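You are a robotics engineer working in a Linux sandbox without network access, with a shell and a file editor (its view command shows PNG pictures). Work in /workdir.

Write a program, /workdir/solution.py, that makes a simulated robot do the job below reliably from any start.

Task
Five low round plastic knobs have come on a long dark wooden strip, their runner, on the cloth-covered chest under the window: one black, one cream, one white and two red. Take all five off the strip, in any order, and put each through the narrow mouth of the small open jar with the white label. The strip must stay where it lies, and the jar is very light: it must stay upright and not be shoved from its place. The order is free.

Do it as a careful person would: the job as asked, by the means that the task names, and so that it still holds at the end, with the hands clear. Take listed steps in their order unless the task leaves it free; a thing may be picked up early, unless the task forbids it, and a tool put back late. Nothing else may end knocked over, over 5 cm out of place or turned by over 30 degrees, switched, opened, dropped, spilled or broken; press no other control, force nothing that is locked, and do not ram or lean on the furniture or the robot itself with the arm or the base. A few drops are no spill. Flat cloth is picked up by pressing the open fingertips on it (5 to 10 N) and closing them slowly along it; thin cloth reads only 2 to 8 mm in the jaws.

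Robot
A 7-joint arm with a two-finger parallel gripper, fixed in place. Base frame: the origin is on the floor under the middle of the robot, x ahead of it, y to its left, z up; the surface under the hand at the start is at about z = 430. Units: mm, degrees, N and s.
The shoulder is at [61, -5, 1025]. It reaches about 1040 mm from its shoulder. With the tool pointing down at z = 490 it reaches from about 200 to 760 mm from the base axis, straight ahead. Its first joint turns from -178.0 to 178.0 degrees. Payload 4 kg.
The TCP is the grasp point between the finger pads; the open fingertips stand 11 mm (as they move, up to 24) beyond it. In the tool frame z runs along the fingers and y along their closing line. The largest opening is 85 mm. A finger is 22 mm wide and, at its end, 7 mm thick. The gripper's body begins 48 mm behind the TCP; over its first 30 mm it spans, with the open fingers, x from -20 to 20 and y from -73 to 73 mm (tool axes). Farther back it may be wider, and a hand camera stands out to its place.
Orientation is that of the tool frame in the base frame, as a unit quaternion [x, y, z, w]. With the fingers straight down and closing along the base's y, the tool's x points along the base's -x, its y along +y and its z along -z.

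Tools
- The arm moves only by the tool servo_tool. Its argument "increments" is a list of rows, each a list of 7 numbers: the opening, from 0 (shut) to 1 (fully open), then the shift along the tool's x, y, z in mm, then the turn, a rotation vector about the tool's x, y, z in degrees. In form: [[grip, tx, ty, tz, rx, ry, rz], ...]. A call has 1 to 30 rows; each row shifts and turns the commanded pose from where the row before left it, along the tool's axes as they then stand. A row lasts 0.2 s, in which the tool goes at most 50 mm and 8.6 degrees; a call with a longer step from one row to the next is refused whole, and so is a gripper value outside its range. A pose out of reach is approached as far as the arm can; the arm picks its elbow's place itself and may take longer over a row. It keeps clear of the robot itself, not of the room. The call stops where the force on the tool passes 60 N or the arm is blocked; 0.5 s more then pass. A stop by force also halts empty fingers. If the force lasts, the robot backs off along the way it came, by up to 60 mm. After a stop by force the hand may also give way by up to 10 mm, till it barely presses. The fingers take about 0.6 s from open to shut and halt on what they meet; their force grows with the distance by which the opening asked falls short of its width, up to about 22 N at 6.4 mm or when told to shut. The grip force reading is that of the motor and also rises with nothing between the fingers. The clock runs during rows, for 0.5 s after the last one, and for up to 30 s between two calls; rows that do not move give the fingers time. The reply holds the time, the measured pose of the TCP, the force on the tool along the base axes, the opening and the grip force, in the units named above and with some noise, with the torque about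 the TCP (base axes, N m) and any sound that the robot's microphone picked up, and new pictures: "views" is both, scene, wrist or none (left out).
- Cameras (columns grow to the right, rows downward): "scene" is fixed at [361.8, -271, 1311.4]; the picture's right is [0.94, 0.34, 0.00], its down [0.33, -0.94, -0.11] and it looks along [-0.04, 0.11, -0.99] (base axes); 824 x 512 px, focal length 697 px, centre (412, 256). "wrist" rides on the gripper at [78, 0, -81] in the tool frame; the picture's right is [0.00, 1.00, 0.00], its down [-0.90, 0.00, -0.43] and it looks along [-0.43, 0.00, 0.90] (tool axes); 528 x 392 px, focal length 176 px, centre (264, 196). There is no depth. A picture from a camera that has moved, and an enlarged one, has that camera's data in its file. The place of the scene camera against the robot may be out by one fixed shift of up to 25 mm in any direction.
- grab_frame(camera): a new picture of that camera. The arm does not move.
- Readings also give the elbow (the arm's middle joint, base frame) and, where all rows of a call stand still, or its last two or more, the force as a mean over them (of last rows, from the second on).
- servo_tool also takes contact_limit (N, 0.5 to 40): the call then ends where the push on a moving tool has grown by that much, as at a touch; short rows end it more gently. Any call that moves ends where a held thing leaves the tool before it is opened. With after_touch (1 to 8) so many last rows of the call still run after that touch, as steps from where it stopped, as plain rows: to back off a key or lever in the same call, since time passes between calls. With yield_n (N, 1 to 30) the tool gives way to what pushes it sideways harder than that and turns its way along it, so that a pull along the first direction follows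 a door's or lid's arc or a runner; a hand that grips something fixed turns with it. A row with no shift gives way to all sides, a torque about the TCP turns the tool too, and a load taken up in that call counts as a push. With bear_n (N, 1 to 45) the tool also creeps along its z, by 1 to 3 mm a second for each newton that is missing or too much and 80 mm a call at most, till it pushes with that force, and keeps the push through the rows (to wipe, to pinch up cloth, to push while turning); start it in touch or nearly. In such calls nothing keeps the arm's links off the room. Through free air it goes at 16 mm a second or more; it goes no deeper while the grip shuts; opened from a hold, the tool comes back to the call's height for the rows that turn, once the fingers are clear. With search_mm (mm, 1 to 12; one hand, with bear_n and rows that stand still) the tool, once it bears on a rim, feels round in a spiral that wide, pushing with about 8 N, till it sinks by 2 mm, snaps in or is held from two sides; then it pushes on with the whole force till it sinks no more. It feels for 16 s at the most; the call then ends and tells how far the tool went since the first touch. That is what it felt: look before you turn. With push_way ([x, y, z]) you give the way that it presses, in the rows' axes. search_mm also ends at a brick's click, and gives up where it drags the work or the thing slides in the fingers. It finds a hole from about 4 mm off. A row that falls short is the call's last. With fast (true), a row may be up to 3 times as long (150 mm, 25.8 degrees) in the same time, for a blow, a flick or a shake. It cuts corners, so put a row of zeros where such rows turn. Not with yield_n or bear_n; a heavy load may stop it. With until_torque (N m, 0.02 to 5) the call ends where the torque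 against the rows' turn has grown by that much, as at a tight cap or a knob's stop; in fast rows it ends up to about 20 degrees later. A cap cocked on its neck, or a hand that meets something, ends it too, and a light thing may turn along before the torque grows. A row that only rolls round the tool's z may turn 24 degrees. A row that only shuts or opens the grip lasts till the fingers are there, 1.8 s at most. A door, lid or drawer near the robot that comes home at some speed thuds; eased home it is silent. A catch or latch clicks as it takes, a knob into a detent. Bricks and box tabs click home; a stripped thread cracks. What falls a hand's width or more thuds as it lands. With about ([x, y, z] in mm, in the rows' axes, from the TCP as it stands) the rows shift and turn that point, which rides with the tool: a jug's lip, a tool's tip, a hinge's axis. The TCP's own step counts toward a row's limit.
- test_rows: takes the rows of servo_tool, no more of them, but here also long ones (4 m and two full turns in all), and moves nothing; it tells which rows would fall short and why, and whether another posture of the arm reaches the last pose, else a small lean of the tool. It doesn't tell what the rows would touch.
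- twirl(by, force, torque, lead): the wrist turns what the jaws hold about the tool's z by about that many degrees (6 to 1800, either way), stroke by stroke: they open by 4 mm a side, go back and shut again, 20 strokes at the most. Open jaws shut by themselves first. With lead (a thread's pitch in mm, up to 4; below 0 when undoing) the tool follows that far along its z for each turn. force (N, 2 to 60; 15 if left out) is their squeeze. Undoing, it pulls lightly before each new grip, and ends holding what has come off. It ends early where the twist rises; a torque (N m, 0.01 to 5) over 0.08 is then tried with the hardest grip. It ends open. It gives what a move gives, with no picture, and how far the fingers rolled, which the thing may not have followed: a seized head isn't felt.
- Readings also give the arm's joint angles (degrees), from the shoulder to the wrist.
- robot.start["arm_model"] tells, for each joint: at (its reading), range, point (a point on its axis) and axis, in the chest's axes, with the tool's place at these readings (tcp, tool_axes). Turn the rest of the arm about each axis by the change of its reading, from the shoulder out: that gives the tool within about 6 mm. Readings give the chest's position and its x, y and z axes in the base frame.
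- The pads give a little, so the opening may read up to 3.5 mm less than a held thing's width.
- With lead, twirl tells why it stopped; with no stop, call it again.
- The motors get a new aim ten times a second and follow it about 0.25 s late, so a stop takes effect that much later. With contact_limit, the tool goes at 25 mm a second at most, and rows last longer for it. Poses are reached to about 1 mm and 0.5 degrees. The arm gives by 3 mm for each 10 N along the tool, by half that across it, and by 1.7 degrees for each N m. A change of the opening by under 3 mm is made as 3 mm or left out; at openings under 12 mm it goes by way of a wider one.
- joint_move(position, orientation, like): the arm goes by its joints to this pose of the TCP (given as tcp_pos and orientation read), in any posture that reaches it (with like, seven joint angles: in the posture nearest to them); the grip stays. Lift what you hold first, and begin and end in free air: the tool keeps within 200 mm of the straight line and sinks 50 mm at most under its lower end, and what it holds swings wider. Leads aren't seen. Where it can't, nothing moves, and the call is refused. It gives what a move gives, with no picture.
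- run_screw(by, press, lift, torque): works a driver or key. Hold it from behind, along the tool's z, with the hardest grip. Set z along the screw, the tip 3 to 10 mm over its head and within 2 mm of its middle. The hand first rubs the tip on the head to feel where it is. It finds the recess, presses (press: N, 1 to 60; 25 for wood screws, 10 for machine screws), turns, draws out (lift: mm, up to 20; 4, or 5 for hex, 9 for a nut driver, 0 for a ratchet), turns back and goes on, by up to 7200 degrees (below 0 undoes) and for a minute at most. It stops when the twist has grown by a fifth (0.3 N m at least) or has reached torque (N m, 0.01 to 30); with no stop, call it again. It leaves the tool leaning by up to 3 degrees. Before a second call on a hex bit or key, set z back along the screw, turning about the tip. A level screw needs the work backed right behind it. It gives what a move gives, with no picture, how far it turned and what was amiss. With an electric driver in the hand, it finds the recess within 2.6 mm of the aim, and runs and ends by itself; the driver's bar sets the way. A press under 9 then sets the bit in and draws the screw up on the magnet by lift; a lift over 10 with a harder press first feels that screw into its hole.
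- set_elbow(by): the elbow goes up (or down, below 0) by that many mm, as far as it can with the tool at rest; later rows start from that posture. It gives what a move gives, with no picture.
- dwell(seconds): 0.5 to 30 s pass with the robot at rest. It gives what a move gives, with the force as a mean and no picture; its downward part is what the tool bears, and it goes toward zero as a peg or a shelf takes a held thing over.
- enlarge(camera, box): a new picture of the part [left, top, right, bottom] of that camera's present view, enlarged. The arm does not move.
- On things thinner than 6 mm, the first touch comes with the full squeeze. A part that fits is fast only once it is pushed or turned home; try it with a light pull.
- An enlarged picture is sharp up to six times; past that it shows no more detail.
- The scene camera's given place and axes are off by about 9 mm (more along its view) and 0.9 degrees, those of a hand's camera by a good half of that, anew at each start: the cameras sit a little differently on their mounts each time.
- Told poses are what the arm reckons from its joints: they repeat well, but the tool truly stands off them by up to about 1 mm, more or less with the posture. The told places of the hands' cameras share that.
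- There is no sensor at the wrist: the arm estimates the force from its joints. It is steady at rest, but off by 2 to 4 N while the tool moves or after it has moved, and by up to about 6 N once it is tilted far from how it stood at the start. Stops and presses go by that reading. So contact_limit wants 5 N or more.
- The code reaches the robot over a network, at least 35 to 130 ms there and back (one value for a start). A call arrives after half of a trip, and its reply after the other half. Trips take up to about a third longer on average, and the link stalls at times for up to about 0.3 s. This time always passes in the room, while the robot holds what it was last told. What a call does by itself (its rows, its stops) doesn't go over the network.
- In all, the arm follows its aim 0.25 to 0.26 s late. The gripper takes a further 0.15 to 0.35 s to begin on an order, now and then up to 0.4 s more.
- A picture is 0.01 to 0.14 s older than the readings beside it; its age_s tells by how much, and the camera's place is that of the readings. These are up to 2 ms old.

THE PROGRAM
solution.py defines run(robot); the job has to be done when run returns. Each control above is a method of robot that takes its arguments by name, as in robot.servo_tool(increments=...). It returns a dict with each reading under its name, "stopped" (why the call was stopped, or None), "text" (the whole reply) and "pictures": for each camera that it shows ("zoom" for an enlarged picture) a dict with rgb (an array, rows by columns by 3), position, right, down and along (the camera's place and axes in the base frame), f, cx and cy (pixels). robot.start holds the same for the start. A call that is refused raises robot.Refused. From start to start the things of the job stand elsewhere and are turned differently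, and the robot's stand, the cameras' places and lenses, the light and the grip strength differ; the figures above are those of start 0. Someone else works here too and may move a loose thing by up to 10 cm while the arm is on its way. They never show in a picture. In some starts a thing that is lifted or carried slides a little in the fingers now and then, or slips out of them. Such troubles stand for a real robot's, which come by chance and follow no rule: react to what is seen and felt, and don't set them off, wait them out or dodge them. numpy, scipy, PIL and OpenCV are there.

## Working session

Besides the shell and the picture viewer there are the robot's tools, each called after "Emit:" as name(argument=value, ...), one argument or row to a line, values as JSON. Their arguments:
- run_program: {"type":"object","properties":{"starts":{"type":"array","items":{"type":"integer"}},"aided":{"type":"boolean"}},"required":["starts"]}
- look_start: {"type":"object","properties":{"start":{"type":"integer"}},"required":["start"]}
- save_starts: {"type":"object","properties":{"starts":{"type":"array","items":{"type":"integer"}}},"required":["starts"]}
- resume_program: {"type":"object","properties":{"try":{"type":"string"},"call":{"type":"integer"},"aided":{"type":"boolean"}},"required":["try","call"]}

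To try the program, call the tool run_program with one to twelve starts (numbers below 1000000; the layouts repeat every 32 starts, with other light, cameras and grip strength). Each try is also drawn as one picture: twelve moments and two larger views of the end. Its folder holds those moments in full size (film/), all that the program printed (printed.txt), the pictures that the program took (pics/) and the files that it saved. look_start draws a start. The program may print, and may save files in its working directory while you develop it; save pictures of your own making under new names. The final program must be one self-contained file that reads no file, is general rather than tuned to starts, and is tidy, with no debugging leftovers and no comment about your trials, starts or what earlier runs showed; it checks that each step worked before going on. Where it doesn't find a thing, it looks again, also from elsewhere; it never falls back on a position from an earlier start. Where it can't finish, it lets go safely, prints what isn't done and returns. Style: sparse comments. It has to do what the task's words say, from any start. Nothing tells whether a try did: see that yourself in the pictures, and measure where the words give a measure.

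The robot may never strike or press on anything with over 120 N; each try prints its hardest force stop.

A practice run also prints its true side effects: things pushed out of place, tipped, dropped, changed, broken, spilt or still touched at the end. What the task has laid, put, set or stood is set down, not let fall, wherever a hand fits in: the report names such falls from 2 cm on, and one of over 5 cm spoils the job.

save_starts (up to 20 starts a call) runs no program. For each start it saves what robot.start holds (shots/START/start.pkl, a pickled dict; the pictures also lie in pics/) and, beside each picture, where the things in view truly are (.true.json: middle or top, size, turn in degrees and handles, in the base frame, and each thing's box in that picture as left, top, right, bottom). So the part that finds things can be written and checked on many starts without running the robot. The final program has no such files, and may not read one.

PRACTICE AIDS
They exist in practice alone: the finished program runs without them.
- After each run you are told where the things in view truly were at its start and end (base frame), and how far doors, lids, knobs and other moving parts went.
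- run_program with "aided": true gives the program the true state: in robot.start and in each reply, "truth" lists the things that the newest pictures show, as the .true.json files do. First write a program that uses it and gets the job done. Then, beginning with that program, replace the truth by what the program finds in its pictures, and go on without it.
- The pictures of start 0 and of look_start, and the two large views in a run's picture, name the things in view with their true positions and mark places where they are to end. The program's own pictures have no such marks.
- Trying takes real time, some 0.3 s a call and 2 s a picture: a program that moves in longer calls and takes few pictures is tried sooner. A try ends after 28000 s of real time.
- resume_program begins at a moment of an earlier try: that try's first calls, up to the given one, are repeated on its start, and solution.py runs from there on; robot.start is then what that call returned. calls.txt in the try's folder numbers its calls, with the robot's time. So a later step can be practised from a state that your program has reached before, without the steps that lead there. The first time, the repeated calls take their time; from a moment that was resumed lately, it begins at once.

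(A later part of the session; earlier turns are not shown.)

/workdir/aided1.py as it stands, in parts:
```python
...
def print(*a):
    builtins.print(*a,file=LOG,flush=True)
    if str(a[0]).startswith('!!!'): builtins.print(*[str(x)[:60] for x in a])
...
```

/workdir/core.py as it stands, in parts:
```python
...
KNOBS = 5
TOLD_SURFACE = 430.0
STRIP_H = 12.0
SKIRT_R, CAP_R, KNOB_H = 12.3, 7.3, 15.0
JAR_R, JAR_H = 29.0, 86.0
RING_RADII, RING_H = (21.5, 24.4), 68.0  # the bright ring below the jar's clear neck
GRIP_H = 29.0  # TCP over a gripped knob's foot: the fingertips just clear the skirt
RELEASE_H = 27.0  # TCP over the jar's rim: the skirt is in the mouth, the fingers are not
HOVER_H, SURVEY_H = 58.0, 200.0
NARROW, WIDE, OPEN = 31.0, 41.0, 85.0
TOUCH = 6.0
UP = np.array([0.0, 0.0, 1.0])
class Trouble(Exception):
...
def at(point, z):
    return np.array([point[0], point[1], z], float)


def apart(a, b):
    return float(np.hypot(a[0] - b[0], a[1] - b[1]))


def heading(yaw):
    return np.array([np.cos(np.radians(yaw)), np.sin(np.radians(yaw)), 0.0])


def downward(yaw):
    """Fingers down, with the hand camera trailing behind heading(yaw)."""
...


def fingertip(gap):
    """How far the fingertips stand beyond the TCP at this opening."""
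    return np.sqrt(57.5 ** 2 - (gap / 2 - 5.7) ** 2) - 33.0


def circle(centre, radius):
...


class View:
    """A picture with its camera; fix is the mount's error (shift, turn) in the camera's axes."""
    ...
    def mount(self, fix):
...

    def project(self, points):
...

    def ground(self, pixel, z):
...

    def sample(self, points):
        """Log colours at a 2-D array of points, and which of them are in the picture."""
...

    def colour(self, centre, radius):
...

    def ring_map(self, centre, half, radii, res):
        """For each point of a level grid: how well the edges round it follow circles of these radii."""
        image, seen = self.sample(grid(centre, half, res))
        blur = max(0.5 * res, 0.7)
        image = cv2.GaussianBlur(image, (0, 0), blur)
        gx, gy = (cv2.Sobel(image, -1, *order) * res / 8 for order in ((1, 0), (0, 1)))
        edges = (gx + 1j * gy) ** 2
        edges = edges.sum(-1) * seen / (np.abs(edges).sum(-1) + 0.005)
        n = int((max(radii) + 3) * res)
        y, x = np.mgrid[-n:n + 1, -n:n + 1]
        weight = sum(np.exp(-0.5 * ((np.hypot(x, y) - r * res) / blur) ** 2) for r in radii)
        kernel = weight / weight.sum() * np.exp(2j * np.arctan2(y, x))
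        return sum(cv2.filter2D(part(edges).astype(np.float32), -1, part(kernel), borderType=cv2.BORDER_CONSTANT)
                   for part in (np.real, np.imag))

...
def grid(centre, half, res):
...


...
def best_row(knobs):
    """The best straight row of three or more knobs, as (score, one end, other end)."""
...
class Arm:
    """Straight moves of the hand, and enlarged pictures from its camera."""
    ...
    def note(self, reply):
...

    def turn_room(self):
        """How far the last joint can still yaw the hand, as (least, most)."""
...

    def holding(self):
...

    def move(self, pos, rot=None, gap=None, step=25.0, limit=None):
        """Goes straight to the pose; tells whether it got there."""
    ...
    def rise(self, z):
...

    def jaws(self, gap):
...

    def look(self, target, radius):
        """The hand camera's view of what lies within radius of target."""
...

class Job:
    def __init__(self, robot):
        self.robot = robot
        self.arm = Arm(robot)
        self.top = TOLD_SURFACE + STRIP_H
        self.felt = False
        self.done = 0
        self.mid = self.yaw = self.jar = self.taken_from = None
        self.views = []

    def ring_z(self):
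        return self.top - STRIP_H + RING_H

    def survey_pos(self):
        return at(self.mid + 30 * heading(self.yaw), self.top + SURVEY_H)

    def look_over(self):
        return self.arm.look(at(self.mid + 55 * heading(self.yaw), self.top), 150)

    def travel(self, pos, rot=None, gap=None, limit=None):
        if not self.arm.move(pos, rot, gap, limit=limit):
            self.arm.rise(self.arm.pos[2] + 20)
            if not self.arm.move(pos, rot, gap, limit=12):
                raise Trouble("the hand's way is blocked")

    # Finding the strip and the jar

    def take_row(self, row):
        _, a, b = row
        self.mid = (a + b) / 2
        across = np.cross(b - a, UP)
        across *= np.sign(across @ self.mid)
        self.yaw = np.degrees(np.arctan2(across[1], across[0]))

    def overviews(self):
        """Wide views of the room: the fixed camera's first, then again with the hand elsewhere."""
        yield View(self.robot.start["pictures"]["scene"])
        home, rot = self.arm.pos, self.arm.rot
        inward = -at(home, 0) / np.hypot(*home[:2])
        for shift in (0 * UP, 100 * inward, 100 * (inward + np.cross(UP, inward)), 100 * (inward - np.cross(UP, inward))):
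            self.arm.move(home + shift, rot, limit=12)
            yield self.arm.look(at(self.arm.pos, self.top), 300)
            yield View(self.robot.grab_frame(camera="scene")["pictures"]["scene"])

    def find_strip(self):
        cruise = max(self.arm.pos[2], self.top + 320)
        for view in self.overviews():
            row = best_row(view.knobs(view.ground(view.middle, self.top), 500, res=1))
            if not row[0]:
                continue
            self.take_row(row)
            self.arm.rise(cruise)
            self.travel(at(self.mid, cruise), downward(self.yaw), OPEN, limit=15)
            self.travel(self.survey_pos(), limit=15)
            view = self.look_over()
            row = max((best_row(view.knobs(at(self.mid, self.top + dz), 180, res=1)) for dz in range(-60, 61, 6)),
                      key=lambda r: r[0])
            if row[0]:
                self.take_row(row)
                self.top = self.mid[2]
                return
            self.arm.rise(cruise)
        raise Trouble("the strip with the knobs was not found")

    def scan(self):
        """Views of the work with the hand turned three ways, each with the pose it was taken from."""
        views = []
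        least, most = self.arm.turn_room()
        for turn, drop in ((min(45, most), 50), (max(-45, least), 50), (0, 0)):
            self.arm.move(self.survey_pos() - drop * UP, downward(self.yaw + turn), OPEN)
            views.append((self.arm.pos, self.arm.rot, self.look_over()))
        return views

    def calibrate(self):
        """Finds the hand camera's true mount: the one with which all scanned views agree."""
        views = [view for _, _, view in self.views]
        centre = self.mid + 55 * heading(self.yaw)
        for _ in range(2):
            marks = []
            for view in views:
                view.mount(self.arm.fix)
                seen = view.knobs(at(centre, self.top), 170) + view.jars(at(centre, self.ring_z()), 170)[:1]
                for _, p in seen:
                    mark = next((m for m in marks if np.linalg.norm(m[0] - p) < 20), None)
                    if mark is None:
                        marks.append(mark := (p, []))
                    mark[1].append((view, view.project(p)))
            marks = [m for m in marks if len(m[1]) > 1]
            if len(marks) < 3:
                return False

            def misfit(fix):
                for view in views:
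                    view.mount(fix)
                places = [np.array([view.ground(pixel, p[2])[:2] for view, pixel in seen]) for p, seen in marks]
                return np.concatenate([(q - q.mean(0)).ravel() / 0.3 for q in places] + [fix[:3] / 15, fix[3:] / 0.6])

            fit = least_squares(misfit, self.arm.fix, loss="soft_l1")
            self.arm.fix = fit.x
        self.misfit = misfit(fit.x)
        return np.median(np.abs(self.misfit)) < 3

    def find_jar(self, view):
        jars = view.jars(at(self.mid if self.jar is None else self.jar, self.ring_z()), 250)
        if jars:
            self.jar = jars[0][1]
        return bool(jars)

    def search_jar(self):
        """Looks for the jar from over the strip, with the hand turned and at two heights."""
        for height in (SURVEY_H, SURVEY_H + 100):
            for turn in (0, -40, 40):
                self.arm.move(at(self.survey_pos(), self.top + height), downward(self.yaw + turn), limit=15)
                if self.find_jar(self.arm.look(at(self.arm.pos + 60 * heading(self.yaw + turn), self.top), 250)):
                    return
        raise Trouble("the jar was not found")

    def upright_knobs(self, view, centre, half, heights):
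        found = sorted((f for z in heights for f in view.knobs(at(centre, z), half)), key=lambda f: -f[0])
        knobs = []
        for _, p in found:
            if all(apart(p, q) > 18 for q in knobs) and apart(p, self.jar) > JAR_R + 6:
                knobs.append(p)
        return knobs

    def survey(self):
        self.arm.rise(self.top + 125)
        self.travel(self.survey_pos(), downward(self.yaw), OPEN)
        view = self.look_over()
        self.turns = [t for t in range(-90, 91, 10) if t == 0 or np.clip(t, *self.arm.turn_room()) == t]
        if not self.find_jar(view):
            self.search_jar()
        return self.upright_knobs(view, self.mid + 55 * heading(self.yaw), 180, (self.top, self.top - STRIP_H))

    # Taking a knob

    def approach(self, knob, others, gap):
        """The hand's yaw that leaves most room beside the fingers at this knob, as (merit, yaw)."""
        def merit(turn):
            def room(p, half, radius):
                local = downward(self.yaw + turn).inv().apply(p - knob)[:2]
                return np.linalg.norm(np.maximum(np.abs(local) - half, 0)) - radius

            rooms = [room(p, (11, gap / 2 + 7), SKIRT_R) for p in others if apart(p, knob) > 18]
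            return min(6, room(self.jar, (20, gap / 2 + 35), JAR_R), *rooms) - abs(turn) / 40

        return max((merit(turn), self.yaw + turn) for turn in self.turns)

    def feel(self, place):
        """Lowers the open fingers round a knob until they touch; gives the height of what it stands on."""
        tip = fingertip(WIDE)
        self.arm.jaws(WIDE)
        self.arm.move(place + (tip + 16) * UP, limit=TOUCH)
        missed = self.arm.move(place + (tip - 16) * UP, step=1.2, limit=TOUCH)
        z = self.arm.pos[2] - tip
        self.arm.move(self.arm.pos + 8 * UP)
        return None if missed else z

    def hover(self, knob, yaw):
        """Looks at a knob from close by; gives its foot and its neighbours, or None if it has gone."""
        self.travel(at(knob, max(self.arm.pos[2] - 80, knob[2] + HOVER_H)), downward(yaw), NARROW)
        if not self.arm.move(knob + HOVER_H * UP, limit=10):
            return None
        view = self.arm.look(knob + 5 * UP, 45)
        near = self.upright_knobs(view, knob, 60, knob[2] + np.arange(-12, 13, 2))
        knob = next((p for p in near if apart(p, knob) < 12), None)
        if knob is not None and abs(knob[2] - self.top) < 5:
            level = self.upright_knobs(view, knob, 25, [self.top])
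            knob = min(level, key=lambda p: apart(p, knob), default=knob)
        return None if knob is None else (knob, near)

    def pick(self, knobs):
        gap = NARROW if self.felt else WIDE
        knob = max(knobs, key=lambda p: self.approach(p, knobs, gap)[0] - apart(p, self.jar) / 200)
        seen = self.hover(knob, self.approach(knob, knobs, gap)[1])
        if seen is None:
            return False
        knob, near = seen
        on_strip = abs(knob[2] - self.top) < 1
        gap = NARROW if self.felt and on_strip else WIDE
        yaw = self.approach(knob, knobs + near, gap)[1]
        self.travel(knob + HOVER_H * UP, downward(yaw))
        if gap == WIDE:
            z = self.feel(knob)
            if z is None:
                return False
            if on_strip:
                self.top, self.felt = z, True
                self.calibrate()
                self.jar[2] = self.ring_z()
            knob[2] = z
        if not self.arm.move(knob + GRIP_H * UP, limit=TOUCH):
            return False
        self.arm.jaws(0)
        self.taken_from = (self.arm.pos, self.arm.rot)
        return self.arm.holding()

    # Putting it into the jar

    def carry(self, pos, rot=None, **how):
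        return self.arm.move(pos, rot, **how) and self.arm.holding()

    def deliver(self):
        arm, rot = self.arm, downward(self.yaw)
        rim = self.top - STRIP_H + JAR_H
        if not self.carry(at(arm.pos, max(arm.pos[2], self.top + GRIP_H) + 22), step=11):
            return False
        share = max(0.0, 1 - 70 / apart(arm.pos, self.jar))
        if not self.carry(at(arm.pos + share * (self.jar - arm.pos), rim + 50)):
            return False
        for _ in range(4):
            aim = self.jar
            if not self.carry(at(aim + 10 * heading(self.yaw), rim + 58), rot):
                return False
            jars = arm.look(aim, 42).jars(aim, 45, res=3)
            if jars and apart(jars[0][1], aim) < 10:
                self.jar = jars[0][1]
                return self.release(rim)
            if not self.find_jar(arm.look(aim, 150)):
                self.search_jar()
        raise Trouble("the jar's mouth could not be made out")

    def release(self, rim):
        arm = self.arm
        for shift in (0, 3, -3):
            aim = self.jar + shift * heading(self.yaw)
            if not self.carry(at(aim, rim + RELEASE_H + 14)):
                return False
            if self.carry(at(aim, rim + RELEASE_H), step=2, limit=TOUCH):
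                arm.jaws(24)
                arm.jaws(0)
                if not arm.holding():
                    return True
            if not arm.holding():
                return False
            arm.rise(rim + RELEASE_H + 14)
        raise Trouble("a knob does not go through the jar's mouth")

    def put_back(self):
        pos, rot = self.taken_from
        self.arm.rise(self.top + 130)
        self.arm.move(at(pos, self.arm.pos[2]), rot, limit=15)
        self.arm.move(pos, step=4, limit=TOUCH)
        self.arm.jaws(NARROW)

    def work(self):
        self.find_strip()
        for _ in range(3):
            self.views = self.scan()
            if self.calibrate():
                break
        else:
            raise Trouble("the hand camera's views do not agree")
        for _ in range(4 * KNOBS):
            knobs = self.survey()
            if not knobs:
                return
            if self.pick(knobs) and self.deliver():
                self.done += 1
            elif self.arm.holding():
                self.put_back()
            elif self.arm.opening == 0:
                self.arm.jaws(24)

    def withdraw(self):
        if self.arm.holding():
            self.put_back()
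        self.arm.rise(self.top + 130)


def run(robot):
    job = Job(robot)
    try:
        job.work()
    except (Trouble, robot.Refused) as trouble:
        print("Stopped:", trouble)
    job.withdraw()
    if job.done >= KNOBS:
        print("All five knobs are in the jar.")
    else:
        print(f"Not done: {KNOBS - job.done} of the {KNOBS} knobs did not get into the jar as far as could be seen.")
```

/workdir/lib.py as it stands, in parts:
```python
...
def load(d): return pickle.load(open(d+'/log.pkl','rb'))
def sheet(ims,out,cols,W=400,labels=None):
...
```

```bash
cd /workdir; python - <<'E'
s=open('core.py').read()
def rep(a,b,n=1):
    global s
    assert s.count(a)>=1,a
    s=s.replace(a,b,n)
rep('STRIP_H = 12.0','STRIP_L, STRIP_W, STRIP_H = 240.0, 60.0, 12.0')
rep('- 33.0','- 33.3')
rep('''    def ring_map(self''','''    def hidden(self, points, foot, radius, height):
        """Which points of a level 1 mm grid an upright cylinder covers in this view."""
        rays = np.vstack([circle(foot, radius), circle(foot + height * UP, radius)]) - self.pos
        outline = self.pos + rays * (points[0, 0, 2] - self.pos[2]) / rays[:, 2:] - points[0, 0]
        hull = cv2.convexHull(np.round(outline[:, :2]).astype(np.int32))
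        return cv2.fillConvexPoly(np.zeros(points.shape[:2], np.uint8), hull, 1) > 0

    def ring_map(self''')
s=s[:s.index('class Job:')]+'''class Job:
    def __init__(self, robot):
        self.robot = robot
        self.arm = Arm(robot)
        self.top = TOLD_SURFACE + STRIP_H
        self.felt = False
        self.done = 0
        self.mid = self.yaw = self.jar = self.taken_from = None
        self.turns = [0]
        self.scanned = []
        self.missed = []

    def cloth(self):
        return self.top - STRIP_H

    def support(self, p):
        across, along, _ = np.abs(downward(self.yaw).inv().apply(p - self.mid))
        return self.top if across < STRIP_W / 2 + 6 and along < STRIP_L / 2 + 6 else self.cloth()

    def focus(self):
        return at(self.mid + 55 * heading(self.yaw), self.top)

    def survey_pos(self):
        return at(self.mid + 30 * heading(self.yaw), self.top + SURVEY_H)

    def travel(self, pos, rot=None, gap=None, limit=None):
        if not self.arm.move(pos, rot, gap, limit=limit):
            self.arm.rise(self.arm.pos[2] + 20)
            if not self.arm.move(pos, rot, gap, limit=12):
                raise Trouble("the hand's way is blocked")

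    # Finding the strip, the jar and the knobs

    def take_row(self, view, heights, res):
        """Takes the strip's place and direction from the row of knobs, if the view shows one."""
        rows = [best_row(view.knobs(view.ground(view.middle, z), 500 // res, res)) for z in heights]
        score, a, b = max(rows, key=lambda row: row[0])
        if score:
            self.mid = (a + b) / 2
            across = np.cross(b - a, UP)
            across *= np.sign(across @ self.mid)
            self.yaw = np.degrees(np.arctan2(across[1], across[0]))
        return score > 0

    def overviews(self):
        """Wide views of the room: the fixed camera's first, then both with the hand elsewhere."""
        yield View(self.robot.start["pictures"]["scene"])
        home, rot = self.arm.pos, self.arm.rot
        inward = -100 * at(home, 0) / np.hypot(*home[:2])
        for shift in (0 * UP, inward, inward + np.cross(UP, inward), inward - np.cross(UP, inward)):
            self.arm.move(home + shift, rot, limit=12)
            yield self.arm.look(at(self.arm.pos, self.top), 300)
            yield View(self.robot.grab_frame(camera="scene")["pictures"]["scene"])

    def find_strip(self):
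        cruise = max(self.arm.pos[2], self.top + 320)
        for view in self.overviews():
            if not self.take_row(view, [self.top], res=1):
                continue
            self.arm.rise(cruise)
            self.travel(at(self.mid, cruise), downward(self.yaw), OPEN, limit=15)
            self.travel(self.survey_pos(), limit=15)
            if self.take_row(self.arm.look(self.focus(), 150), self.top + np.arange(-64, 65, 8), res=2):
                # A single view tells the height only roughly.
                if abs(self.mid[2] - self.top) > 24:
                    self.top = self.mid[2]
                return
            self.arm.rise(cruise)
        raise Trouble("the strip with the knobs was not found")

    def scan(self):
        """Views of the work with the hand turned three ways, each kept with its pose."""
        least, most = self.arm.turn_room()
        self.scanned = []
        for turn, drop in ((min(45, most), 50), (max(-45, least), 50), (0, 0)):
            self.arm.move(self.survey_pos() - drop * UP, downward(self.yaw + turn), OPEN)
            self.scanned.append((self.arm.pos, self.arm.rot, self.arm.look(self.focus(), 165)))

    def calibrate(self):
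        """Finds the hand camera's true mount: the one with which the scanned views agree."""
        views = [view for _, _, view in self.scanned]

        def misfit(fix):
            for view in views:
                view.mount(fix)
            places = [np.array([view.ground(pixel, p[2])[:2] for view, pixel in seen]) for p, seen in marks]
            return np.concatenate([(q - q.mean(0)).ravel() / 0.3 for q in places] + [fix[:3] / 15, fix[3:] / 0.6])

        for _ in range(2):
            marks = []
            for view in views:
                jars = view.jars(at(self.focus(), self.cloth() + RING_H), 170)
                for _, p in view.knobs(self.focus(), 170) + jars[:1]:
                    mark = next((m for m in marks if np.linalg.norm(m[0] - p) < 22), None)
                    if mark is None:
                        marks.append(mark := (p, []))
                    mark[1].append((view, view.project(p)))
            marks = [m for m in marks if len(m[1]) > 1]
            if len(marks) < 3:
                return False
            self.arm.fix = least_squares(misfit, self.arm.fix, loss="soft_l1").x
            errors = misfit(self.arm.fix)
        return np.median(np.abs(errors)) < 3 and self.take_row(views[-1], [self.top], res=2)

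    def find_jar(self, view):
        jars = view.jars(at(self.mid if self.jar is None else self.jar, self.cloth() + RING_H), 250)
        if jars:
            self.jar = jars[0][1]
        return bool(jars)

    def search_jar(self):
        """Looks for the jar from over the strip, with the hand turned and at two heights."""
        for height in (SURVEY_H, SURVEY_H + 100):
            for turn in (0, -40, 40):
                self.arm.move(at(self.survey_pos(), self.top + height), downward(self.yaw + turn), limit=15)
                if self.find_jar(self.arm.look(at(self.arm.pos + 60 * heading(self.yaw + turn), self.top), 250)):
                    return
        raise Trouble("the jar was not found")

    def survey(self):
        """Looks over the work; gives the feet of the upright knobs outside the jar."""
        self.arm.rise(self.top + 125)
        self.travel(self.survey_pos(), downward(self.yaw), OPEN)
        self.turns = [t for t in range(-90, 91, 10) if t == 0 or np.clip(t, *self.arm.turn_room()) == t]
        view = self.arm.look(self.focus(), 165)
        if not self.find_jar(view):
            self.search_jar()
        return [p for z in (self.top, self.cloth()) for _, p in view.knobs(at(self.focus(), z), 200)
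                if self.support(p) == z and apart(p, self.jar) > JAR_R + 6]

    def new_patches(self, before, now):
        """Patches of a knob's size that one view shows and the earlier one does not, as (area, pixel)."""
        points = grid(self.focus(), 220, 1)
        (old, seen_before), (new, seen) = before.sample(points), now.sample(points)
        for _, foot in before.knobs(self.focus(), 200):
            old[before.hidden(points, foot, SKIRT_R + 2, KNOB_H)] = before.colour(foot, 21)
        seen &= seen_before & ~now.hidden(points, at(self.jar, self.cloth()), JAR_R - 1, RING_H)
        change = new - old - np.median((new - old)[seen], axis=0)
        mask = ((np.linalg.norm(change, axis=-1) > 0.3) & seen).astype(np.uint8)
        for operation, size in ((cv2.MORPH_OPEN, 3), (cv2.MORPH_CLOSE, 5), (cv2.MORPH_OPEN, 7)):
            mask = cv2.morphologyEx(mask, operation, cv2.getStructuringElement(cv2.MORPH_ELLIPSE, (size, size)))
        _, _, stats, centres = cv2.connectedComponentsWithStats(mask)
        return [(area, now.project(points[0, 0] + np.r_[c, 0]))
                for area, c in zip(stats[1:, cv2.CC_STAT_AREA], centres[1:]) if 150 < area < 900]

    def strays(self):
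        """Repeats the scan; gives the places of knobs that lie about in any posture."""
        groups = []
        for pos, rot, before in self.scanned:
            self.arm.move(pos, rot, OPEN)
            now = self.arm.look(self.focus(), 165)
            for area, pixel in self.new_patches(before, now):
                p = now.ground(pixel, self.top)
                group = next((g for g in groups if apart(g[0], p) < 15), None)
                if group is None:
                    groups.append(group := (p, []))
                group[1].append((area, now, pixel))
        places = []
        for p, seen in groups:
            # The largest patches are those that nothing cuts off.
            largest = max(area for area, _, _ in seen)
            z = self.support(p)
            whole = [view.ground(pixel, z + KNOB_H / 2) for area, view, pixel in seen if area > 0.8 * largest]
            if len(seen) > 1 or largest > 300:
                places.append(at(np.mean(whole, axis=0), z))
        return places

    def worth_trying(self, places, tries):
        return [p for p in places if sum(apart(p, q) < 15 for q in self.missed) < tries]

    # Taking a knob

    def approach(self, knob, others, gap):
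        """The hand's orientation that leaves room beside the fingers at this knob, as (merit, rotation)."""
        def merit(turn):
            def room(p, half, radius):
                local = downward(self.yaw + turn).inv().apply(p - knob)[:2]
                return np.linalg.norm(np.maximum(np.abs(local) - half, 0)) - radius

            rooms = [room(p, (11, gap / 2 + 7), SKIRT_R) for p in others if apart(p, knob) > 18]
            return min(6, room(self.jar, (20, gap / 2 + 35), JAR_R), *rooms) - abs(turn) / 40

        turn = max(self.turns, key=merit)
        distance = apart(knob, self.jar)
        lean = np.cross(UP, knob - self.jar) / distance * np.clip(62 - distance, 0, 12)
        return merit(turn), Rot.from_rotvec(lean, degrees=True) * downward(self.yaw + turn)

    def feel(self, place):
        """Lowers the open fingers round a knob until they touch; gives the height of what it lies on."""
        tip = fingertip(WIDE)
        above, below = (12, 14) if self.felt else (25, 40)
        if not self.arm.move(place + (tip + above) * UP, limit=TOUCH):
            return None
        if self.arm.move(place + (tip - below) * UP, step=1.2, limit=TOUCH):
            return None
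        z = self.arm.pos[2] - tip
        self.arm.move(self.arm.pos + 8 * UP)
        return z

    def pick(self, knob, others, upright):
        arm = self.arm
        on_strip = upright and self.support(knob) == self.top
        gap = NARROW if on_strip and self.felt else WIDE
        rot = self.approach(knob, others, gap)[1]
        slant = -20 * at(rot.apply(UP), 0)
        self.travel(at(knob + slant, self.top + 120), rot, gap)
        if not arm.move(knob + slant + HOVER_H * UP, limit=10):
            return False
        if upright:
            near = [p for _, p in arm.look(knob + 5 * UP, 45).knobs(knob, 30) if apart(p, knob) < 12]
            if not near:
                return False
            knob = near[0]
            arm.move(knob + slant + HOVER_H * UP)
        if gap == WIDE:
            z = self.feel(knob + slant)
            if z is None:
                return False
            if not self.felt and on_strip:
                self.top, self.felt = z, True
                self.calibrate()
                self.jar[2] = self.cloth() + RING_H
            knob = at(knob, z)
        if not arm.move(knob + slant + GRIP_H * UP, limit=TOUCH):
            return False
        arm.jaws(0)
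        self.taken_from = (arm.pos, arm.rot)
        return arm.holding()

    # Putting it into the jar

    def carry(self, pos, rot=None, **how):
        return self.arm.move(pos, rot, **how) and self.arm.holding()

    def deliver(self):
        arm, rim = self.arm, self.cloth() + JAR_H
        if not self.carry(at(arm.pos, max(arm.pos[2], self.top + GRIP_H) + 22), step=11):
            return False
        share = max(0.0, 1 - 70 / apart(arm.pos, self.jar))
        if not self.carry(at(arm.pos + share * (self.jar - arm.pos), rim + 50)):
            return False
        for _ in range(4):
            if not self.carry(at(self.jar + 10 * heading(self.yaw), rim + 58), downward(self.yaw)):
                return False
            jars = arm.look(self.jar, 42).jars(self.jar, 45, res=3)
            if jars and apart(jars[0][1], self.jar) < 10:
                self.jar = jars[0][1]
                return self.release(rim)
            if not self.find_jar(arm.look(self.jar, 150)):
                self.search_jar()
        raise Trouble("the jar's mouth could not be made out")

    def release(self, rim):
        arm = self.arm
        for shift in (0, 3, -3):
            aim = self.jar + shift * heading(self.yaw)
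            if not self.carry(at(aim, rim + RELEASE_H + 14)):
                return False
            if self.carry(at(aim, rim + RELEASE_H), step=2, limit=TOUCH):
                arm.jaws(arm.reply["finger_gap"] + 8)
                arm.jaws(0)
                if not arm.holding():
                    return True
            if not arm.holding():
                return False
            arm.rise(rim + RELEASE_H + 14)
        raise Trouble("a knob does not go through the jar's mouth")

    def put_back(self):
        pos, rot = self.taken_from
        self.arm.rise(self.top + 130)
        self.arm.move(at(pos, self.arm.pos[2]), rot, limit=15)
        self.arm.move(pos, step=4, limit=TOUCH)
        self.arm.jaws(self.arm.reply["finger_gap"] + 14)

    def work(self):
        self.find_strip()
        for _ in range(3):
            self.scan()
            if self.calibrate():
                break
        else:
            raise Trouble("the hand camera's views do not agree")
        for _ in range(5 * KNOBS):
            others = self.survey()
            knobs = upright = self.worth_trying(others, 2)
            if not knobs and self.done < KNOBS:
                others = self.strays()
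                knobs = self.worth_trying(others, 4)
            if not knobs:
                return
            knob = max(knobs, key=lambda p: self.approach(p, others, NARROW)[0] - apart(p, self.jar) / 200)
            if not self.pick(knob, others, bool(upright)):
                self.missed.append(knob)
            elif self.deliver():
                self.done += 1
            elif self.arm.holding():
                self.put_back()

    def withdraw(self):
        if self.arm.holding():
            self.put_back()
        self.arm.rise(self.top + 130)


'''+s[s.index('def run(robot)'):]
open('core.py','w').write(s)
E
cat > devtail.py <<'E'


# ---- dev logging ----
_LOG = open('log.txt', 'w')
np.set_printoptions(precision=1, suppress=True, linewidth=200)
def _log(*a): print(*a, file=_LOG, flush=True)
def _wrap(cls, name, show):
    f = getattr(cls, name)
    def g(self, *a, **k):
        r = f(self, *a, **k)
        _log(name, show(self, r, a, k))
        return r
    setattr(cls, name, g)
def _snd(s): return [l[:90] for l in s.reply['text'].split('\n') if 'sound' in l or 'hear' in l] or ''
_wrap(Arm, 'move', lambda s, r, a, k: f"{np.array(a[0])} {r} t{s.reply['t']} e{s.pos-a[0]} g{s.reply['finger_gap']} F{s.reply['contact_force']} j7 {s.reply['joint angles'][6]} {(s.reply['stopped'] or '')[:50]} {_snd(s)}")
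_wrap(Arm, 'jaws', lambda s, r, a, k: f"{a} {s.reply['finger_gap']} {s.reply['grip_force']} {_snd(s)}")
_wrap(Job, 'calibrate', lambda s, r, a, k: f"{r} {s.arm.fix.round(2).tolist()} top {s.top:.1f} mid {s.mid}")
for _n in ('survey', 'strays'):
    _wrap(Job, _n, lambda s, r, a, k: f"{np.array(r).round(1).tolist()} jar {s.jar}")
_wrap(Job, 'new_patches', lambda s, r, a, k: f"{[(int(x), a[1].ground(p, s.top).round().tolist()[:2]) for x, p in r]}")
for _n in ('feel', 'pick', 'deliver', 'find_strip', 'search_jar', 'put_back'):
    _wrap(Job, _n, lambda s, r, a, k: f"{r} {a[:1]} jar {s.jar} top {s.top:.1f} yaw {s.yaw:.1f}")
E
cat > droptail.py <<'E'

# ---- dev: let knobs go on the way, to practise finding them ----
import pickle
_rng = None; _left = [4]; _pics = []
_deliver = Job.deliver
def _truth(job, tag):
    r = job.robot.grab_frame(camera='wrist')
    _log('TRUTH', tag, [(t['centre'], t['tilt']) for t in r.get('truth', []) if t['name'] in ('spare knob', 'small jar')])
def deliver(self):
    global _rng
    if _rng is None: _rng = np.random.default_rng(int(abs(self.robot.start['tcp_pos'][0]) * 10))
    arm = self.arm
    if _left[0] > 0 and self.support(arm.pos) == self.top and all(apart(arm.pos, q) > 3 for q in _seen):
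        _left[0] -= 1
        rim = self.cloth() + JAR_H
        a = at(arm.pos, self.top + GRIP_H + 22); share = max(0.0, 1 - 70 / apart(a, self.jar))
        b = at(a + share * (self.jar - a), rim + 50); c = at(self.jar + 10 * heading(self.yaw), rim + 58)
        u = _rng.uniform(0.05, 1.9)
        arm.move(a, step=11)
        if u > 1: arm.move(b); a, b = b, c
        n = int(np.linalg.norm(b - a) / 25) + 1; d = arm.rot.inv().apply((b - arm.pos) / n).tolist()
        k = int((u % 1) * n)
        rows = [[0.0 if i < k - 1 else 24 / 85, *d, 0, 0, 0] for i in range(n)] + [[24 / 85, 0, 0, 0, 0, 0, 0]] * 3
        arm.note(self.robot.servo_tool(increments=rows, views='none')); arm.opening = 24
        _log('DROP', round(u, 2), _snd(arm))
        return False
    return _deliver(self)
_seen = []
Job.deliver = deliver
_survey = Job.survey
def survey(self):
    r = _survey(self); _truth(self, 'survey'); return r
Job.survey = survey
_np = Job.new_patches
def new_patches(self, before, now):
    _pics.append((before.pic, now.pic, self.arm.fix, self.mid, self.yaw, self.top, self.jar)); pickle.dump(_pics, open('patches.pkl', 'wb'))
    return _np(self, before, now)
Job.new_patches = new_patches
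E
cat core.py devtail.py droptail.py > solution.py; python -c "import solution"; rm -f log.txt
```

```text
(no output)
```

Emit:
run_program(
  starts=[106,109],
  aided=true,
)

```text
start 106: the program ran to its end; ended at 227 s after 140 calls; force stops 0; side effects: rest was pushed out of place; pick jar/cap was pushed out of place; tape rule was pushed out of place; string coil was pushed out of place; rest is still touched; picture: runs/012_start106/film.png
truly, at the start (base frame, mm): spare knob middle [503.0, -126.0, 449.0], turned -45.0 degrees; small jar middle [481.0, -308.0, 473.0], turned -134.0 degrees; spare knob middle [469.0, -160.0, 449.0], turned -45.0 degrees; spare knob middle [435.0, -194.0, 449.0], turned -45.0 degrees; spare knob middle [401.0, -228.0, 449.0], turned -45.0 degrees; spare knob middle [367.0, -262.0, 449.0], turned -45.0 degrees; green amp power switch middle [748.0, 274.0, 543.0], turned to 12.0 degrees (shut -12.0, open 12.0); manuscript book middle [715.0, -204.0, 743.0], turned -116.0 degrees; hygrometer middle [760.0, 37.0, 496.0], turned -127.0 degrees; green amp notch knob middle [769.0, 350.0, 542.0], turned to 0.0 degrees (shut 0.0, open 300.0); music stand middle [763.0, -227.0, 692.0], turned -116.0 degrees
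truly, at the end (base frame, mm): spare knob middle [473.0, -310.0, 456.0], turned 172.0 degrees; small jar middle [481.0, -308.0, 473.0], turned -134.0 degrees; spare knob middle [486.0, -322.0, 443.0], turned -25.0 degrees; spare knob middle [469.0, -311.0, 441.0], turned 46.0 degrees; spare knob middle [422.0, -299.0, 438.0], turned 29.0 degrees; spare knob middle [492.0, -297.0, 444.0], turned -68.0 degrees; coiled string middle [654.0, -463.0, 432.0], turned -141.0 degrees; effects board drive knob middle [538.0, -545.0, 521.0], turned to 150.0 degrees (shut 0.0, open 300.0); small jar lid middle [598.0, -515.0, 439.0], turned 122.0 degrees; effects board down footswitch middle [473.0, -456.0, 510.0], slid to -0.0 (shut 0.0, open 3.0); effects board tone knob middle [510.0, -555.0, 520.0], turned to 150.0 degrees (shut 0.0, open 300.0); effects board power switch middle [561.0, -597.0, 523.0], turned to 12.0 degrees (shut -12.0, open 12.0); tape measure middle [737.0, -519.0, 447.0], turned -118.0 degrees; effects cable middle [494.0, -580.0, 567.0]; effects board level knob middle [485.0, -572.0, 521.0], turned to 150.0 degrees (shut 0.0, open 300.0); music stand middle [816.0, -267.0, 692.0], turned -97.0 degrees
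truly, parts that move: green amp power switch turns from -12 (shut) to 12 (open) degrees: 12 at the start, 12 to 12 on the way, 12 at the end; green amp notch knob turns from 0 (shut) to 300 (open) degrees: 0 at the start, 0 to 0 on the way, 0 at the end; laptop space bar slides from 0 (shut) to 2 (open) mm: -0 at the start, -0 to -0 on the way, -0 at the end; laptop record key slides from 0 (shut) to 2 (open) mm: -0 at the start, -0 to -0 on the way, -0 at the end; effects board down footswitch slides from 0 (shut) to 3 (open) mm: -0 at the start, -0 to -0 on the way, -0 at the end; effects board up footswitch slides from 0 (shut) to 3 (open) mm: -0 at the start, -0 to -0 on the way, -0 at the end; effects board rhythm footswitch slides from 0 (shut) to 3 (open) mm: -0 at the start, -0 to -0 on the way, -0 at the end; effects board drive knob turns from 0 (shut) to 300 (open) degrees: 150 at the start, 150 to 150 on the way, 150 at the end
Stopped: the hand's way is blocked
Not done: 2 of the 5 knobs did not get into the jar as far as could be seen.

start 109: the program ran to its end; ended at 273 s after 168 calls; force stops 1, the hardest at 61 N; side effects: laptop is still touched; picture: runs/012_start109/film.png
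truly, at the start (base frame, mm): spare knob middle [538.0, -162.0, 449.0], turned -45.0 degrees; small jar middle [517.0, -343.0, 473.0], turned -134.0 degrees; spare knob middle [504.0, -196.0, 449.0], turned -45.0 degrees; spare knob middle [470.0, -230.0, 449.0], turned -45.0 degrees; spare knob middle [436.0, -264.0, 449.0], turned -45.0 degrees; spare knob middle [402.0, -298.0, 449.0], turned -45.0 degrees; laptop space bar middle [320.0, -539.0, 743.0], slid to -0.0 (shut 0.0, open 2.0); laptop middle [300.0, -584.0, 743.0], turned -153.0 degrees; effects board up footswitch middle [424.0, -535.0, 510.0], slid to -0.0 (shut 0.0, open 3.0); effects board down footswitch middle [508.0, -492.0, 510.0], slid to -0.0 (shut 0.0, open 3.0); effects cable middle [529.0, -615.0, 567.0]; effects board depth knob middle [460.0, -634.0, 520.0], turned to 150.0 degrees (shut 0.0, open 300.0); laptop stand middle [313.0, -650.0, 602.0], turned -153.0 degrees; effects board rate knob middle [489.0, -623.0, 521.0], turned to 150.0 degrees (shut 0.0, open 300.0); effects board level knob middle [520.0, -608.0, 521.0], turned to 150.0 degrees (shut 0.0, open 300.0); effects board tone knob middle [545.0, -590.0, 520.0], turned to 150.0 degrees (shut 0.0, open 300.0)
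truly, at the end (base frame, mm): spare knob middle [512.0, -359.0, 443.0], turned -31.0 degrees; small jar middle [516.0, -344.0, 473.0], turned -134.0 degrees; spare knob middle [525.0, -334.0, 441.0], turned -42.0 degrees; spare knob middle [528.0, -289.0, 438.0], turned -110.0 degrees; spare knob middle [486.0, -372.0, 439.0], turned -12.0 degrees; spare knob middle [508.0, -334.0, 443.0], turned -178.0 degrees; effects board down footswitch middle [508.0, -492.0, 510.0], slid to -0.0 (shut 0.0, open 3.0); effects board up footswitch middle [424.0, -535.0, 510.0], slid to -0.0 (shut 0.0, open 3.0); effects board tone knob middle [545.0, -590.0, 520.0], turned to 150.0 degrees (shut 0.0, open 300.0); effects board drive knob middle [574.0, -580.0, 521.0], turned to 150.0 degrees (shut 0.0, open 300.0); effects cable middle [529.0, -615.0, 567.0]; effects board rate knob middle [489.0, -623.0, 521.0], turned to 150.0 degrees (shut 0.0, open 300.0); small jar lid middle [602.0, -489.0, 439.0], turned -133.0 degrees; effects board depth knob middle [460.0, -634.0, 520.0], turned to 150.0 degrees (shut 0.0, open 300.0); coiled string middle [618.0, -412.0, 433.0], turned -135.0 degrees; effects board power switch middle [597.0, -632.0, 523.0], turned to 12.0 degrees (shut -12.0, open 12.0)
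truly, parts that move: laptop space bar slides from 0 (shut) to 2 (open) mm: -0 at the start, -0 to -0 on the way, -0 at the end; effects board up footswitch slides from 0 (shut) to 3 (open) mm: -0 at the start, -0 to -0 on the way, -0 at the end; effects board down footswitch slides from 0 (shut) to 3 (open) mm: -0 at the start, -0 to -0 on the way, -0 at the end; effects board depth knob turns from 0 (shut) to 300 (open) degrees: 150 at the start, 150 to 150 on the way, 150 at the end; effects board rate knob turns from 0 (shut) to 300 (open) degrees: 150 at the start, 150 to 150 on the way, 150 at the end; effects board level knob turns from 0 (shut) to 300 (open) degrees: 150 at the start, 150 to 150 on the way, 150 at the end; effects board tone knob turns from 0 (shut) to 300 (open) degrees: 150 at the start, 150 to 150 on the way, 150 at the end; effects board drive knob turns from 0 (shut) to 300 (open) degrees: 150 at the start, 150 to 150 on the way, 150 at the end
Stopped: the hand's way is blocked
Not done: 2 of the 5 knobs did not get into the jar as far as could be seen.
```

```bash
cd /workdir; for s in 106 109; do echo == $s; grep -v "^move.*True\|^jaws\|^calib" runs/012_start$s/log.txt | sed 's/\.0\b//g; s/ top 44.*//' | cut -c1-240 | awk '/^TRUTH/{t=$0; next} /^DROP|^strays/{if(t)print t; t=""} {print}' | grep -v "^deliver True\|^pick True" | tail -32; tail -4 runs/012_start$s/log.txt | cut -c1-200; done
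```

```text
== 106
find_strip None () jar None
survey [[400.3, -227.5, 442], [469.2, -160, 442], [434.9, -194, 442], [503.1, -125.6, 442], [365.6, -261.5, 442]] jar [ 480.7 -307.9  498. ]
move [ 400.7 -228.   424.3] False t56.1 e[-0.5 -0.5 40. ] g40.9 F[0.2, -1.4, -0.4] j7 127.9 stopped in row 24: the force on the tool changed b 
feel 442.0373326774173 (array([ 400.7, -228. ,  442. ]),) jar [ 480.7 -307.9  498. ]
TRUTH survey [([503, -126, 449], 0), ([481, -308, 473], 0), ([469, -160, 449], 0), ([435, -194, 449], 0), ([401, -228, 449], 0), ([367, -262, 449], 0)]
DROP 0.07 
survey [[469.6, -159.6, 442], [411.6, -240.9, 442], [503.4, -125.5, 442], [435, -193.9, 442], [365.9, -261.3, 442]] jar [ 480.9 -307.8  498. ]
TRUTH survey [([503, -126, 449], 0), ([481, -308, 473], 0), ([469, -160, 449], 0), ([435, -194, 449], 0), ([412, -242, 449], 0), ([367, -262, 449], 0)]
DROP 0.08 
survey [[469.5, -159.7, 442], [503.4, -125.4, 442], [435.1, -193.9, 442], [365.8, -261.4, 442], [411, -252.3, 442]] jar [ 481.1 -308.   498. ]
TRUTH survey [([503, -126, 449], 0), ([481, -308, 473], 0), ([469, -160, 449], 0), ([435, -194, 449], 0), ([411, -253, 449], 0), ([367, -262, 449], 0)]
DROP 1.33 
survey [[469.2, -159.7, 442], [503.1, -125.6, 442], [434.6, -194, 442], [365.5, -261.6, 442], [421.7, -306.4, 430]] jar [ 480.8 -308.1  498. ]
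TRUTH survey [([503, -126, 449], 0), ([481, -308, 473], 0), ([469, -160, 449], 0), ([435, -194, 449], 0), ([422, -299, 438], 180), ([367, -262, 449], 0)]
DROP 1.78 ['heard: thud']
survey [[469.2, -159.4, 442], [503.1, -125.2, 442], [365.5, -261.1, 442], [421.7, -305.8, 430]] jar [ 480.7 -307.8  498. ]
survey [[469.3, -159.6, 442], [503.2, -125.4, 442], [421.8, -306.2, 430]] jar [ 480.8 -308.   498. ]
survey [[503.1, -125.4, 442], [421.8, -306.1, 430]] jar [ 481.  -307.9  498. ]
survey [[421.5, -306.3, 430]] jar [ 480.6 -307.9  498. ]
pick False (array([ 421.5, -306.3,  430. ]),) jar [ 480.6 -307.9  498. ]
survey [[421.5, -306.4, 430]] jar [ 480.7 -308.3  498. ]
pick False (array([ 421.5, -306.4,  430. ]),) jar [ 480.7 -308.3  498. ]
survey [[421.6, -306.5, 430]] jar [ 480.6 -308.2  498. ]
new_patches [(208, [462, -351])]
new_patches [(478, [623, -423]), (153, [413, -364]), (205, [436, -355]), (181, [491, -270])]
new_patches []
TRUTH survey [([473, -310, 456], 180), ([481, -308, 473], 0), ([486, -322, 443], 110), ([469, -311, 441], 180), ([422, -299, 438], 180), ([492, -297, 444], 15)]
strays [[625.9, -428.3, 430]] jar [ 480.6 -308.2  498. ]
move [ 625.9 -428.3  562. ] False t225.3 e[ 0.8 -0.7 17. ] g42.2 F[-22.9, 14.2, 30.2] j7 166.6  
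move [ 626.7 -429.   599. ] False t226.3 e[ -0.5  -0.3 -16.6] g41.2 F[-1, 0, -1.1] j7 164.8  
move [ 625.9 -428.3  562. ] False t227.5 e[ 0.7 -0.8 20.2] g41.2 F[-1.2, -1.1, 0.1] j7 164.7 stopped in row 1: the force on the tool changed by 
strays [[625.9, -428.3, 430.0]] jar [ 480.6 -308.2  498. ]
move [ 625.9 -428.3  562. ] False t225.3 e[ 0.8 -0.7 17. ] g42.2 F[-22.9, 14.2, 30.2] j7 166.6  
move [ 626.7 -429.   599. ] False t226.3 e[ -0.5  -0.3 -16.6] g41.2 F[-1.0, 0.0, -1.1] j7 164.8  
move [ 625.9 -428.3  562. ] False t227.5 e[ 0.7 -0.8 20.2] g41.2 F[-1.2, -1.1, 0.1] j7 164.7 stopped in row 1: the force on the tool changed by 
== 109
move [ 509.2 -258.2  438.1] False t126.3 e[ 0.4 -0.1 13.9] g41.2 F[-0.8, -0.2, 0.6] j7 -154.6 stopped in row 13: the force on the tool changed b 
feel 429.73733267741727 (array([ 509.2, -258.2,  429.8]),) jar [ 518.4 -343.9  497.8]
survey [[538.6, -162.1, 441.8], [534, -294.2, 429.8]] jar [ 517.8 -344.2  497.8]
survey [[534, -294.2, 429.8]] jar [ 517.8 -344.3  497.8]
pick False (array([ 534. , -294.2,  429.8]),) jar [ 517.8 -344.3  497.8]
survey [[534.1, -294.2, 429.8]] jar [ 517.9 -344.2  497.8]
pick False (array([ 534.1, -294.2,  429.8]),) jar [ 517.9 -344.2  497.8]
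survey [[534, -294.3, 429.8]] jar [ 517.8 -344.3  497.8]
new_patches [(240, [723, -475]), (216, [706, -434]), (260, [631, -413]), (170, [608, -395]), (730, [400, -345]), (832, [451, -328]), (689, [695, -61]), (165, [723, -70])]
new_patches [(824, [401, -345]), (898, [453, -327])]
new_patches [(468, [498, -462]), (794, [400, -345]), (830, [453, -327]), (890, [527, -286])]
TRUTH survey [([506, -355, 443], 110), ([516, -344, 473], 0), ([521, -336, 441], 0), ([528, -289, 438], 180), ([400, -351, 439], 110), ([451, -333, 439], 110)]
strays [[399.7, -347.6, 429.8], [452.7, -329, 429.8], [700.2, -57.2, 429.8], [499.2, -465.6, 429.8], [528.5, -287.6, 429.8]] jar [ 517.8 -344.3  497.8]
move [ 452.7 -329.   438.1] False t216 e[-0.8 -0.5 14. ] g40.8 F[0.7, -0.7, 1] j7 -142.5 stopped in row 13: the force on the tool changed b 
feel 429.8373326774173 (array([ 452.7, -329. ,  429.8]),) jar [ 517.8 -344.3  497.8]
survey [[534.2, -294.4, 429.8]] jar [ 518.1 -344.5  497.8]
new_patches [(230, [722, -474]), (734, [400, -345]), (155, [723, -70])]
new_patches [(867, [400, -345]), (472, [697, -276])]
new_patches [(785, [400, -345])]
TRUTH survey [([512, -359, 443], 110), ([516, -344, 473], 0), ([525, -334, 441], 0), ([528, -289, 438], 180), ([400, -351, 439], 110), ([508, -334, 443], 110)]
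strays [[399.5, -347.4, 429.8], [702.3, -277.8, 429.8]] jar [ 518.1 -344.5  497.8]
move [ 399.5 -347.4  438.1] False t251.5 e[-0.1 -0.8 25.9] g40.8 F[1.4, -0.2, 1.2] j7 -131.3 stopped in row 5: the force on the tool changed by 
feel 441.73733267741727 (array([ 399.5, -347.4,  429.8]),) jar [ 518.1 -344.5  497.8]
pick False (array([ 399.5, -347.4,  429.8]),) jar [ 518.1 -344.5  497.8]
survey [[534, -294.2, 429.8]] jar [ 517.7 -344.3  497.8]
new_patches []
new_patches [(211, [599, -448]), (881, [483, -372])]
new_patches [(383, [500, -466]), (441, [603, -450]), (869, [485, -373])]
TRUTH survey [([512, -359, 443], 110), ([516, -344, 473], 0), ([525, -334, 441], 0), ([528, -289, 438], 180), ([486, -372, 439], 110), ([508, -334, 443], 110)]
strays [[605.5, -453.9, 429.8], [484.9, -375.6, 429.8], [500.6, -470, 429.8]] jar [ 517.7 -344.3  497.8]
move [ 500.6 -470.   561.8] False t270.4 e[ 5.5  7.1 25.4] g40.8 F[-1.3, -1.6, -1] j7 -160.2 stopped in row 11: the force on the tool passed it 
move [ 500.6 -470.   561.8] False t273.1 e[ 4.1  5.6 29. ] g40.8 F[0.4, 1.1, 1.9] j7 -158 stopped in row 2: the force on the tool changed by 
strays [[605.5, -453.9, 429.8], [484.9, -375.6, 429.8], [500.6, -470.0, 429.8]] jar [ 517.7 -344.3  497.8]
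move [ 500.6 -470.   561.8] False t270.4 e[ 5.5  7.1 25.4] g40.8 F[-1.3, -1.6, -1.0] j7 -160.2 stopped in row 11: the force on the tool passed it 
move [ 506.1 -462.9  607.2] True t271.4 e[-0.3  1.3 -0.5] g40.8 F[0.2, -1.6, 0.1] j7 -158.9  
move [ 500.6 -470.   561.8] False t273.1 e[ 4.1  5.6 29. ] g40.8 F[0.4, 1.1, 1.9] j7 -158.0 stopped in row 2: the force on the tool changed by 
```

View /workdir/runs/012_start106/film.png

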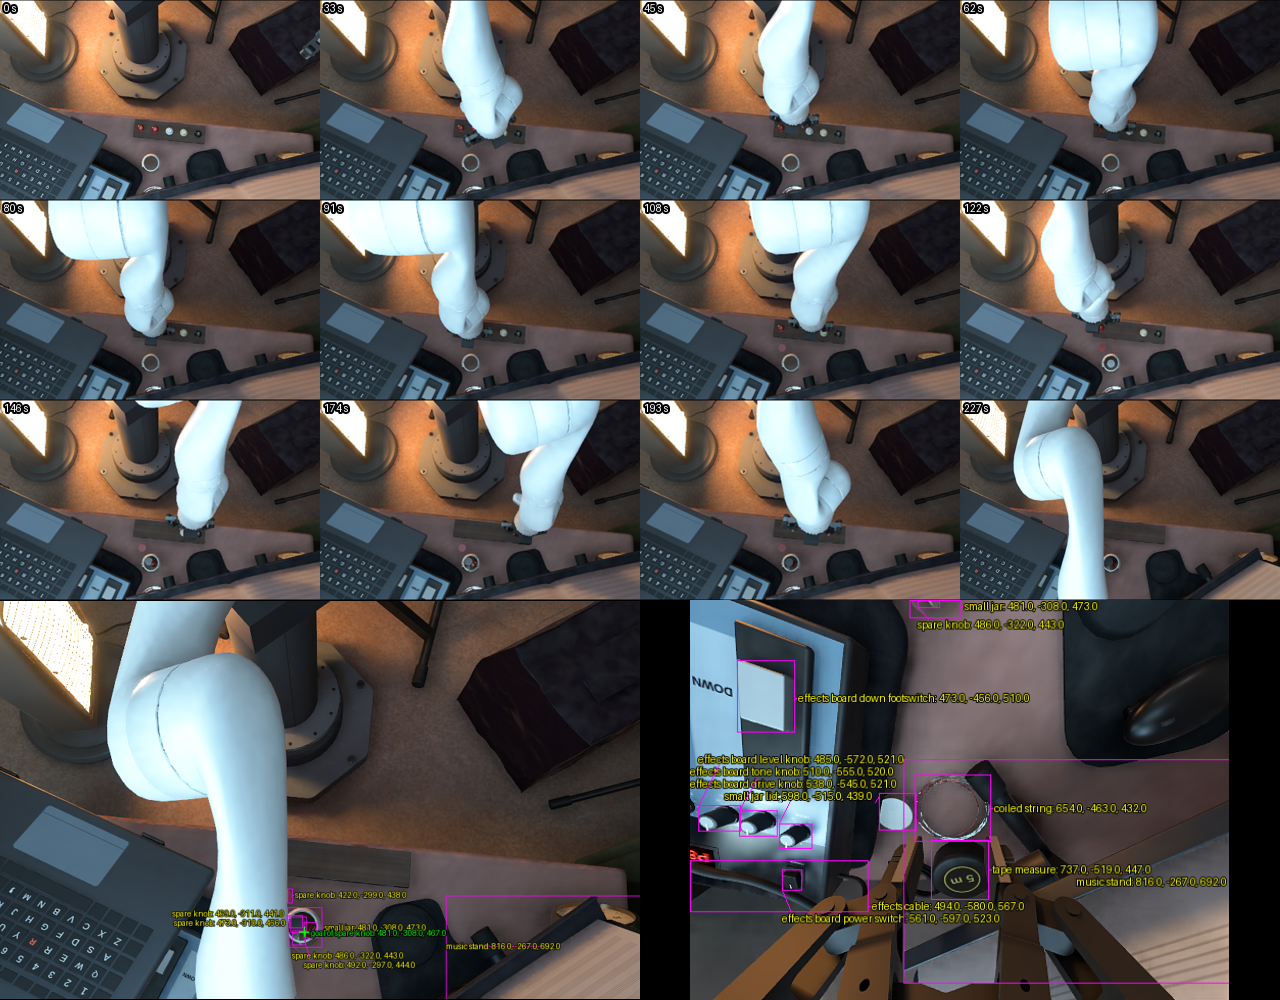

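```bash
cd /workdir; cat > t4.py <<'E'
from core import *; from lib import *
ims=[];lab=[]
for d,idx in(('runs/012_start106',[0,1,2]),('runs/012_start109',[0,1,2])):
    P=pickle.load(open(d+'/patches.pkl','rb'))
    for i in idx:
        b,n,fix,mid,yaw,top,jar=P[i]; b=View(b,fix); n=View(n,fix)
        pts=grid(at(mid+55*heading(yaw),top),170,1); o,so=b.sample(pts); w,sw=n.sample(pts)
        ch=w-o; m=np.median(ch[so&sw],0); ch-=m
        ims+=[np.exp(o)*1.5-10,np.exp(w)*1.5-10,128+ch*200]; lab+=['before','now',str(m.round(2))]
sheet(ims,'v/a.png',6,280,lab)
E
python t4.py
```

```text
(no output)
```

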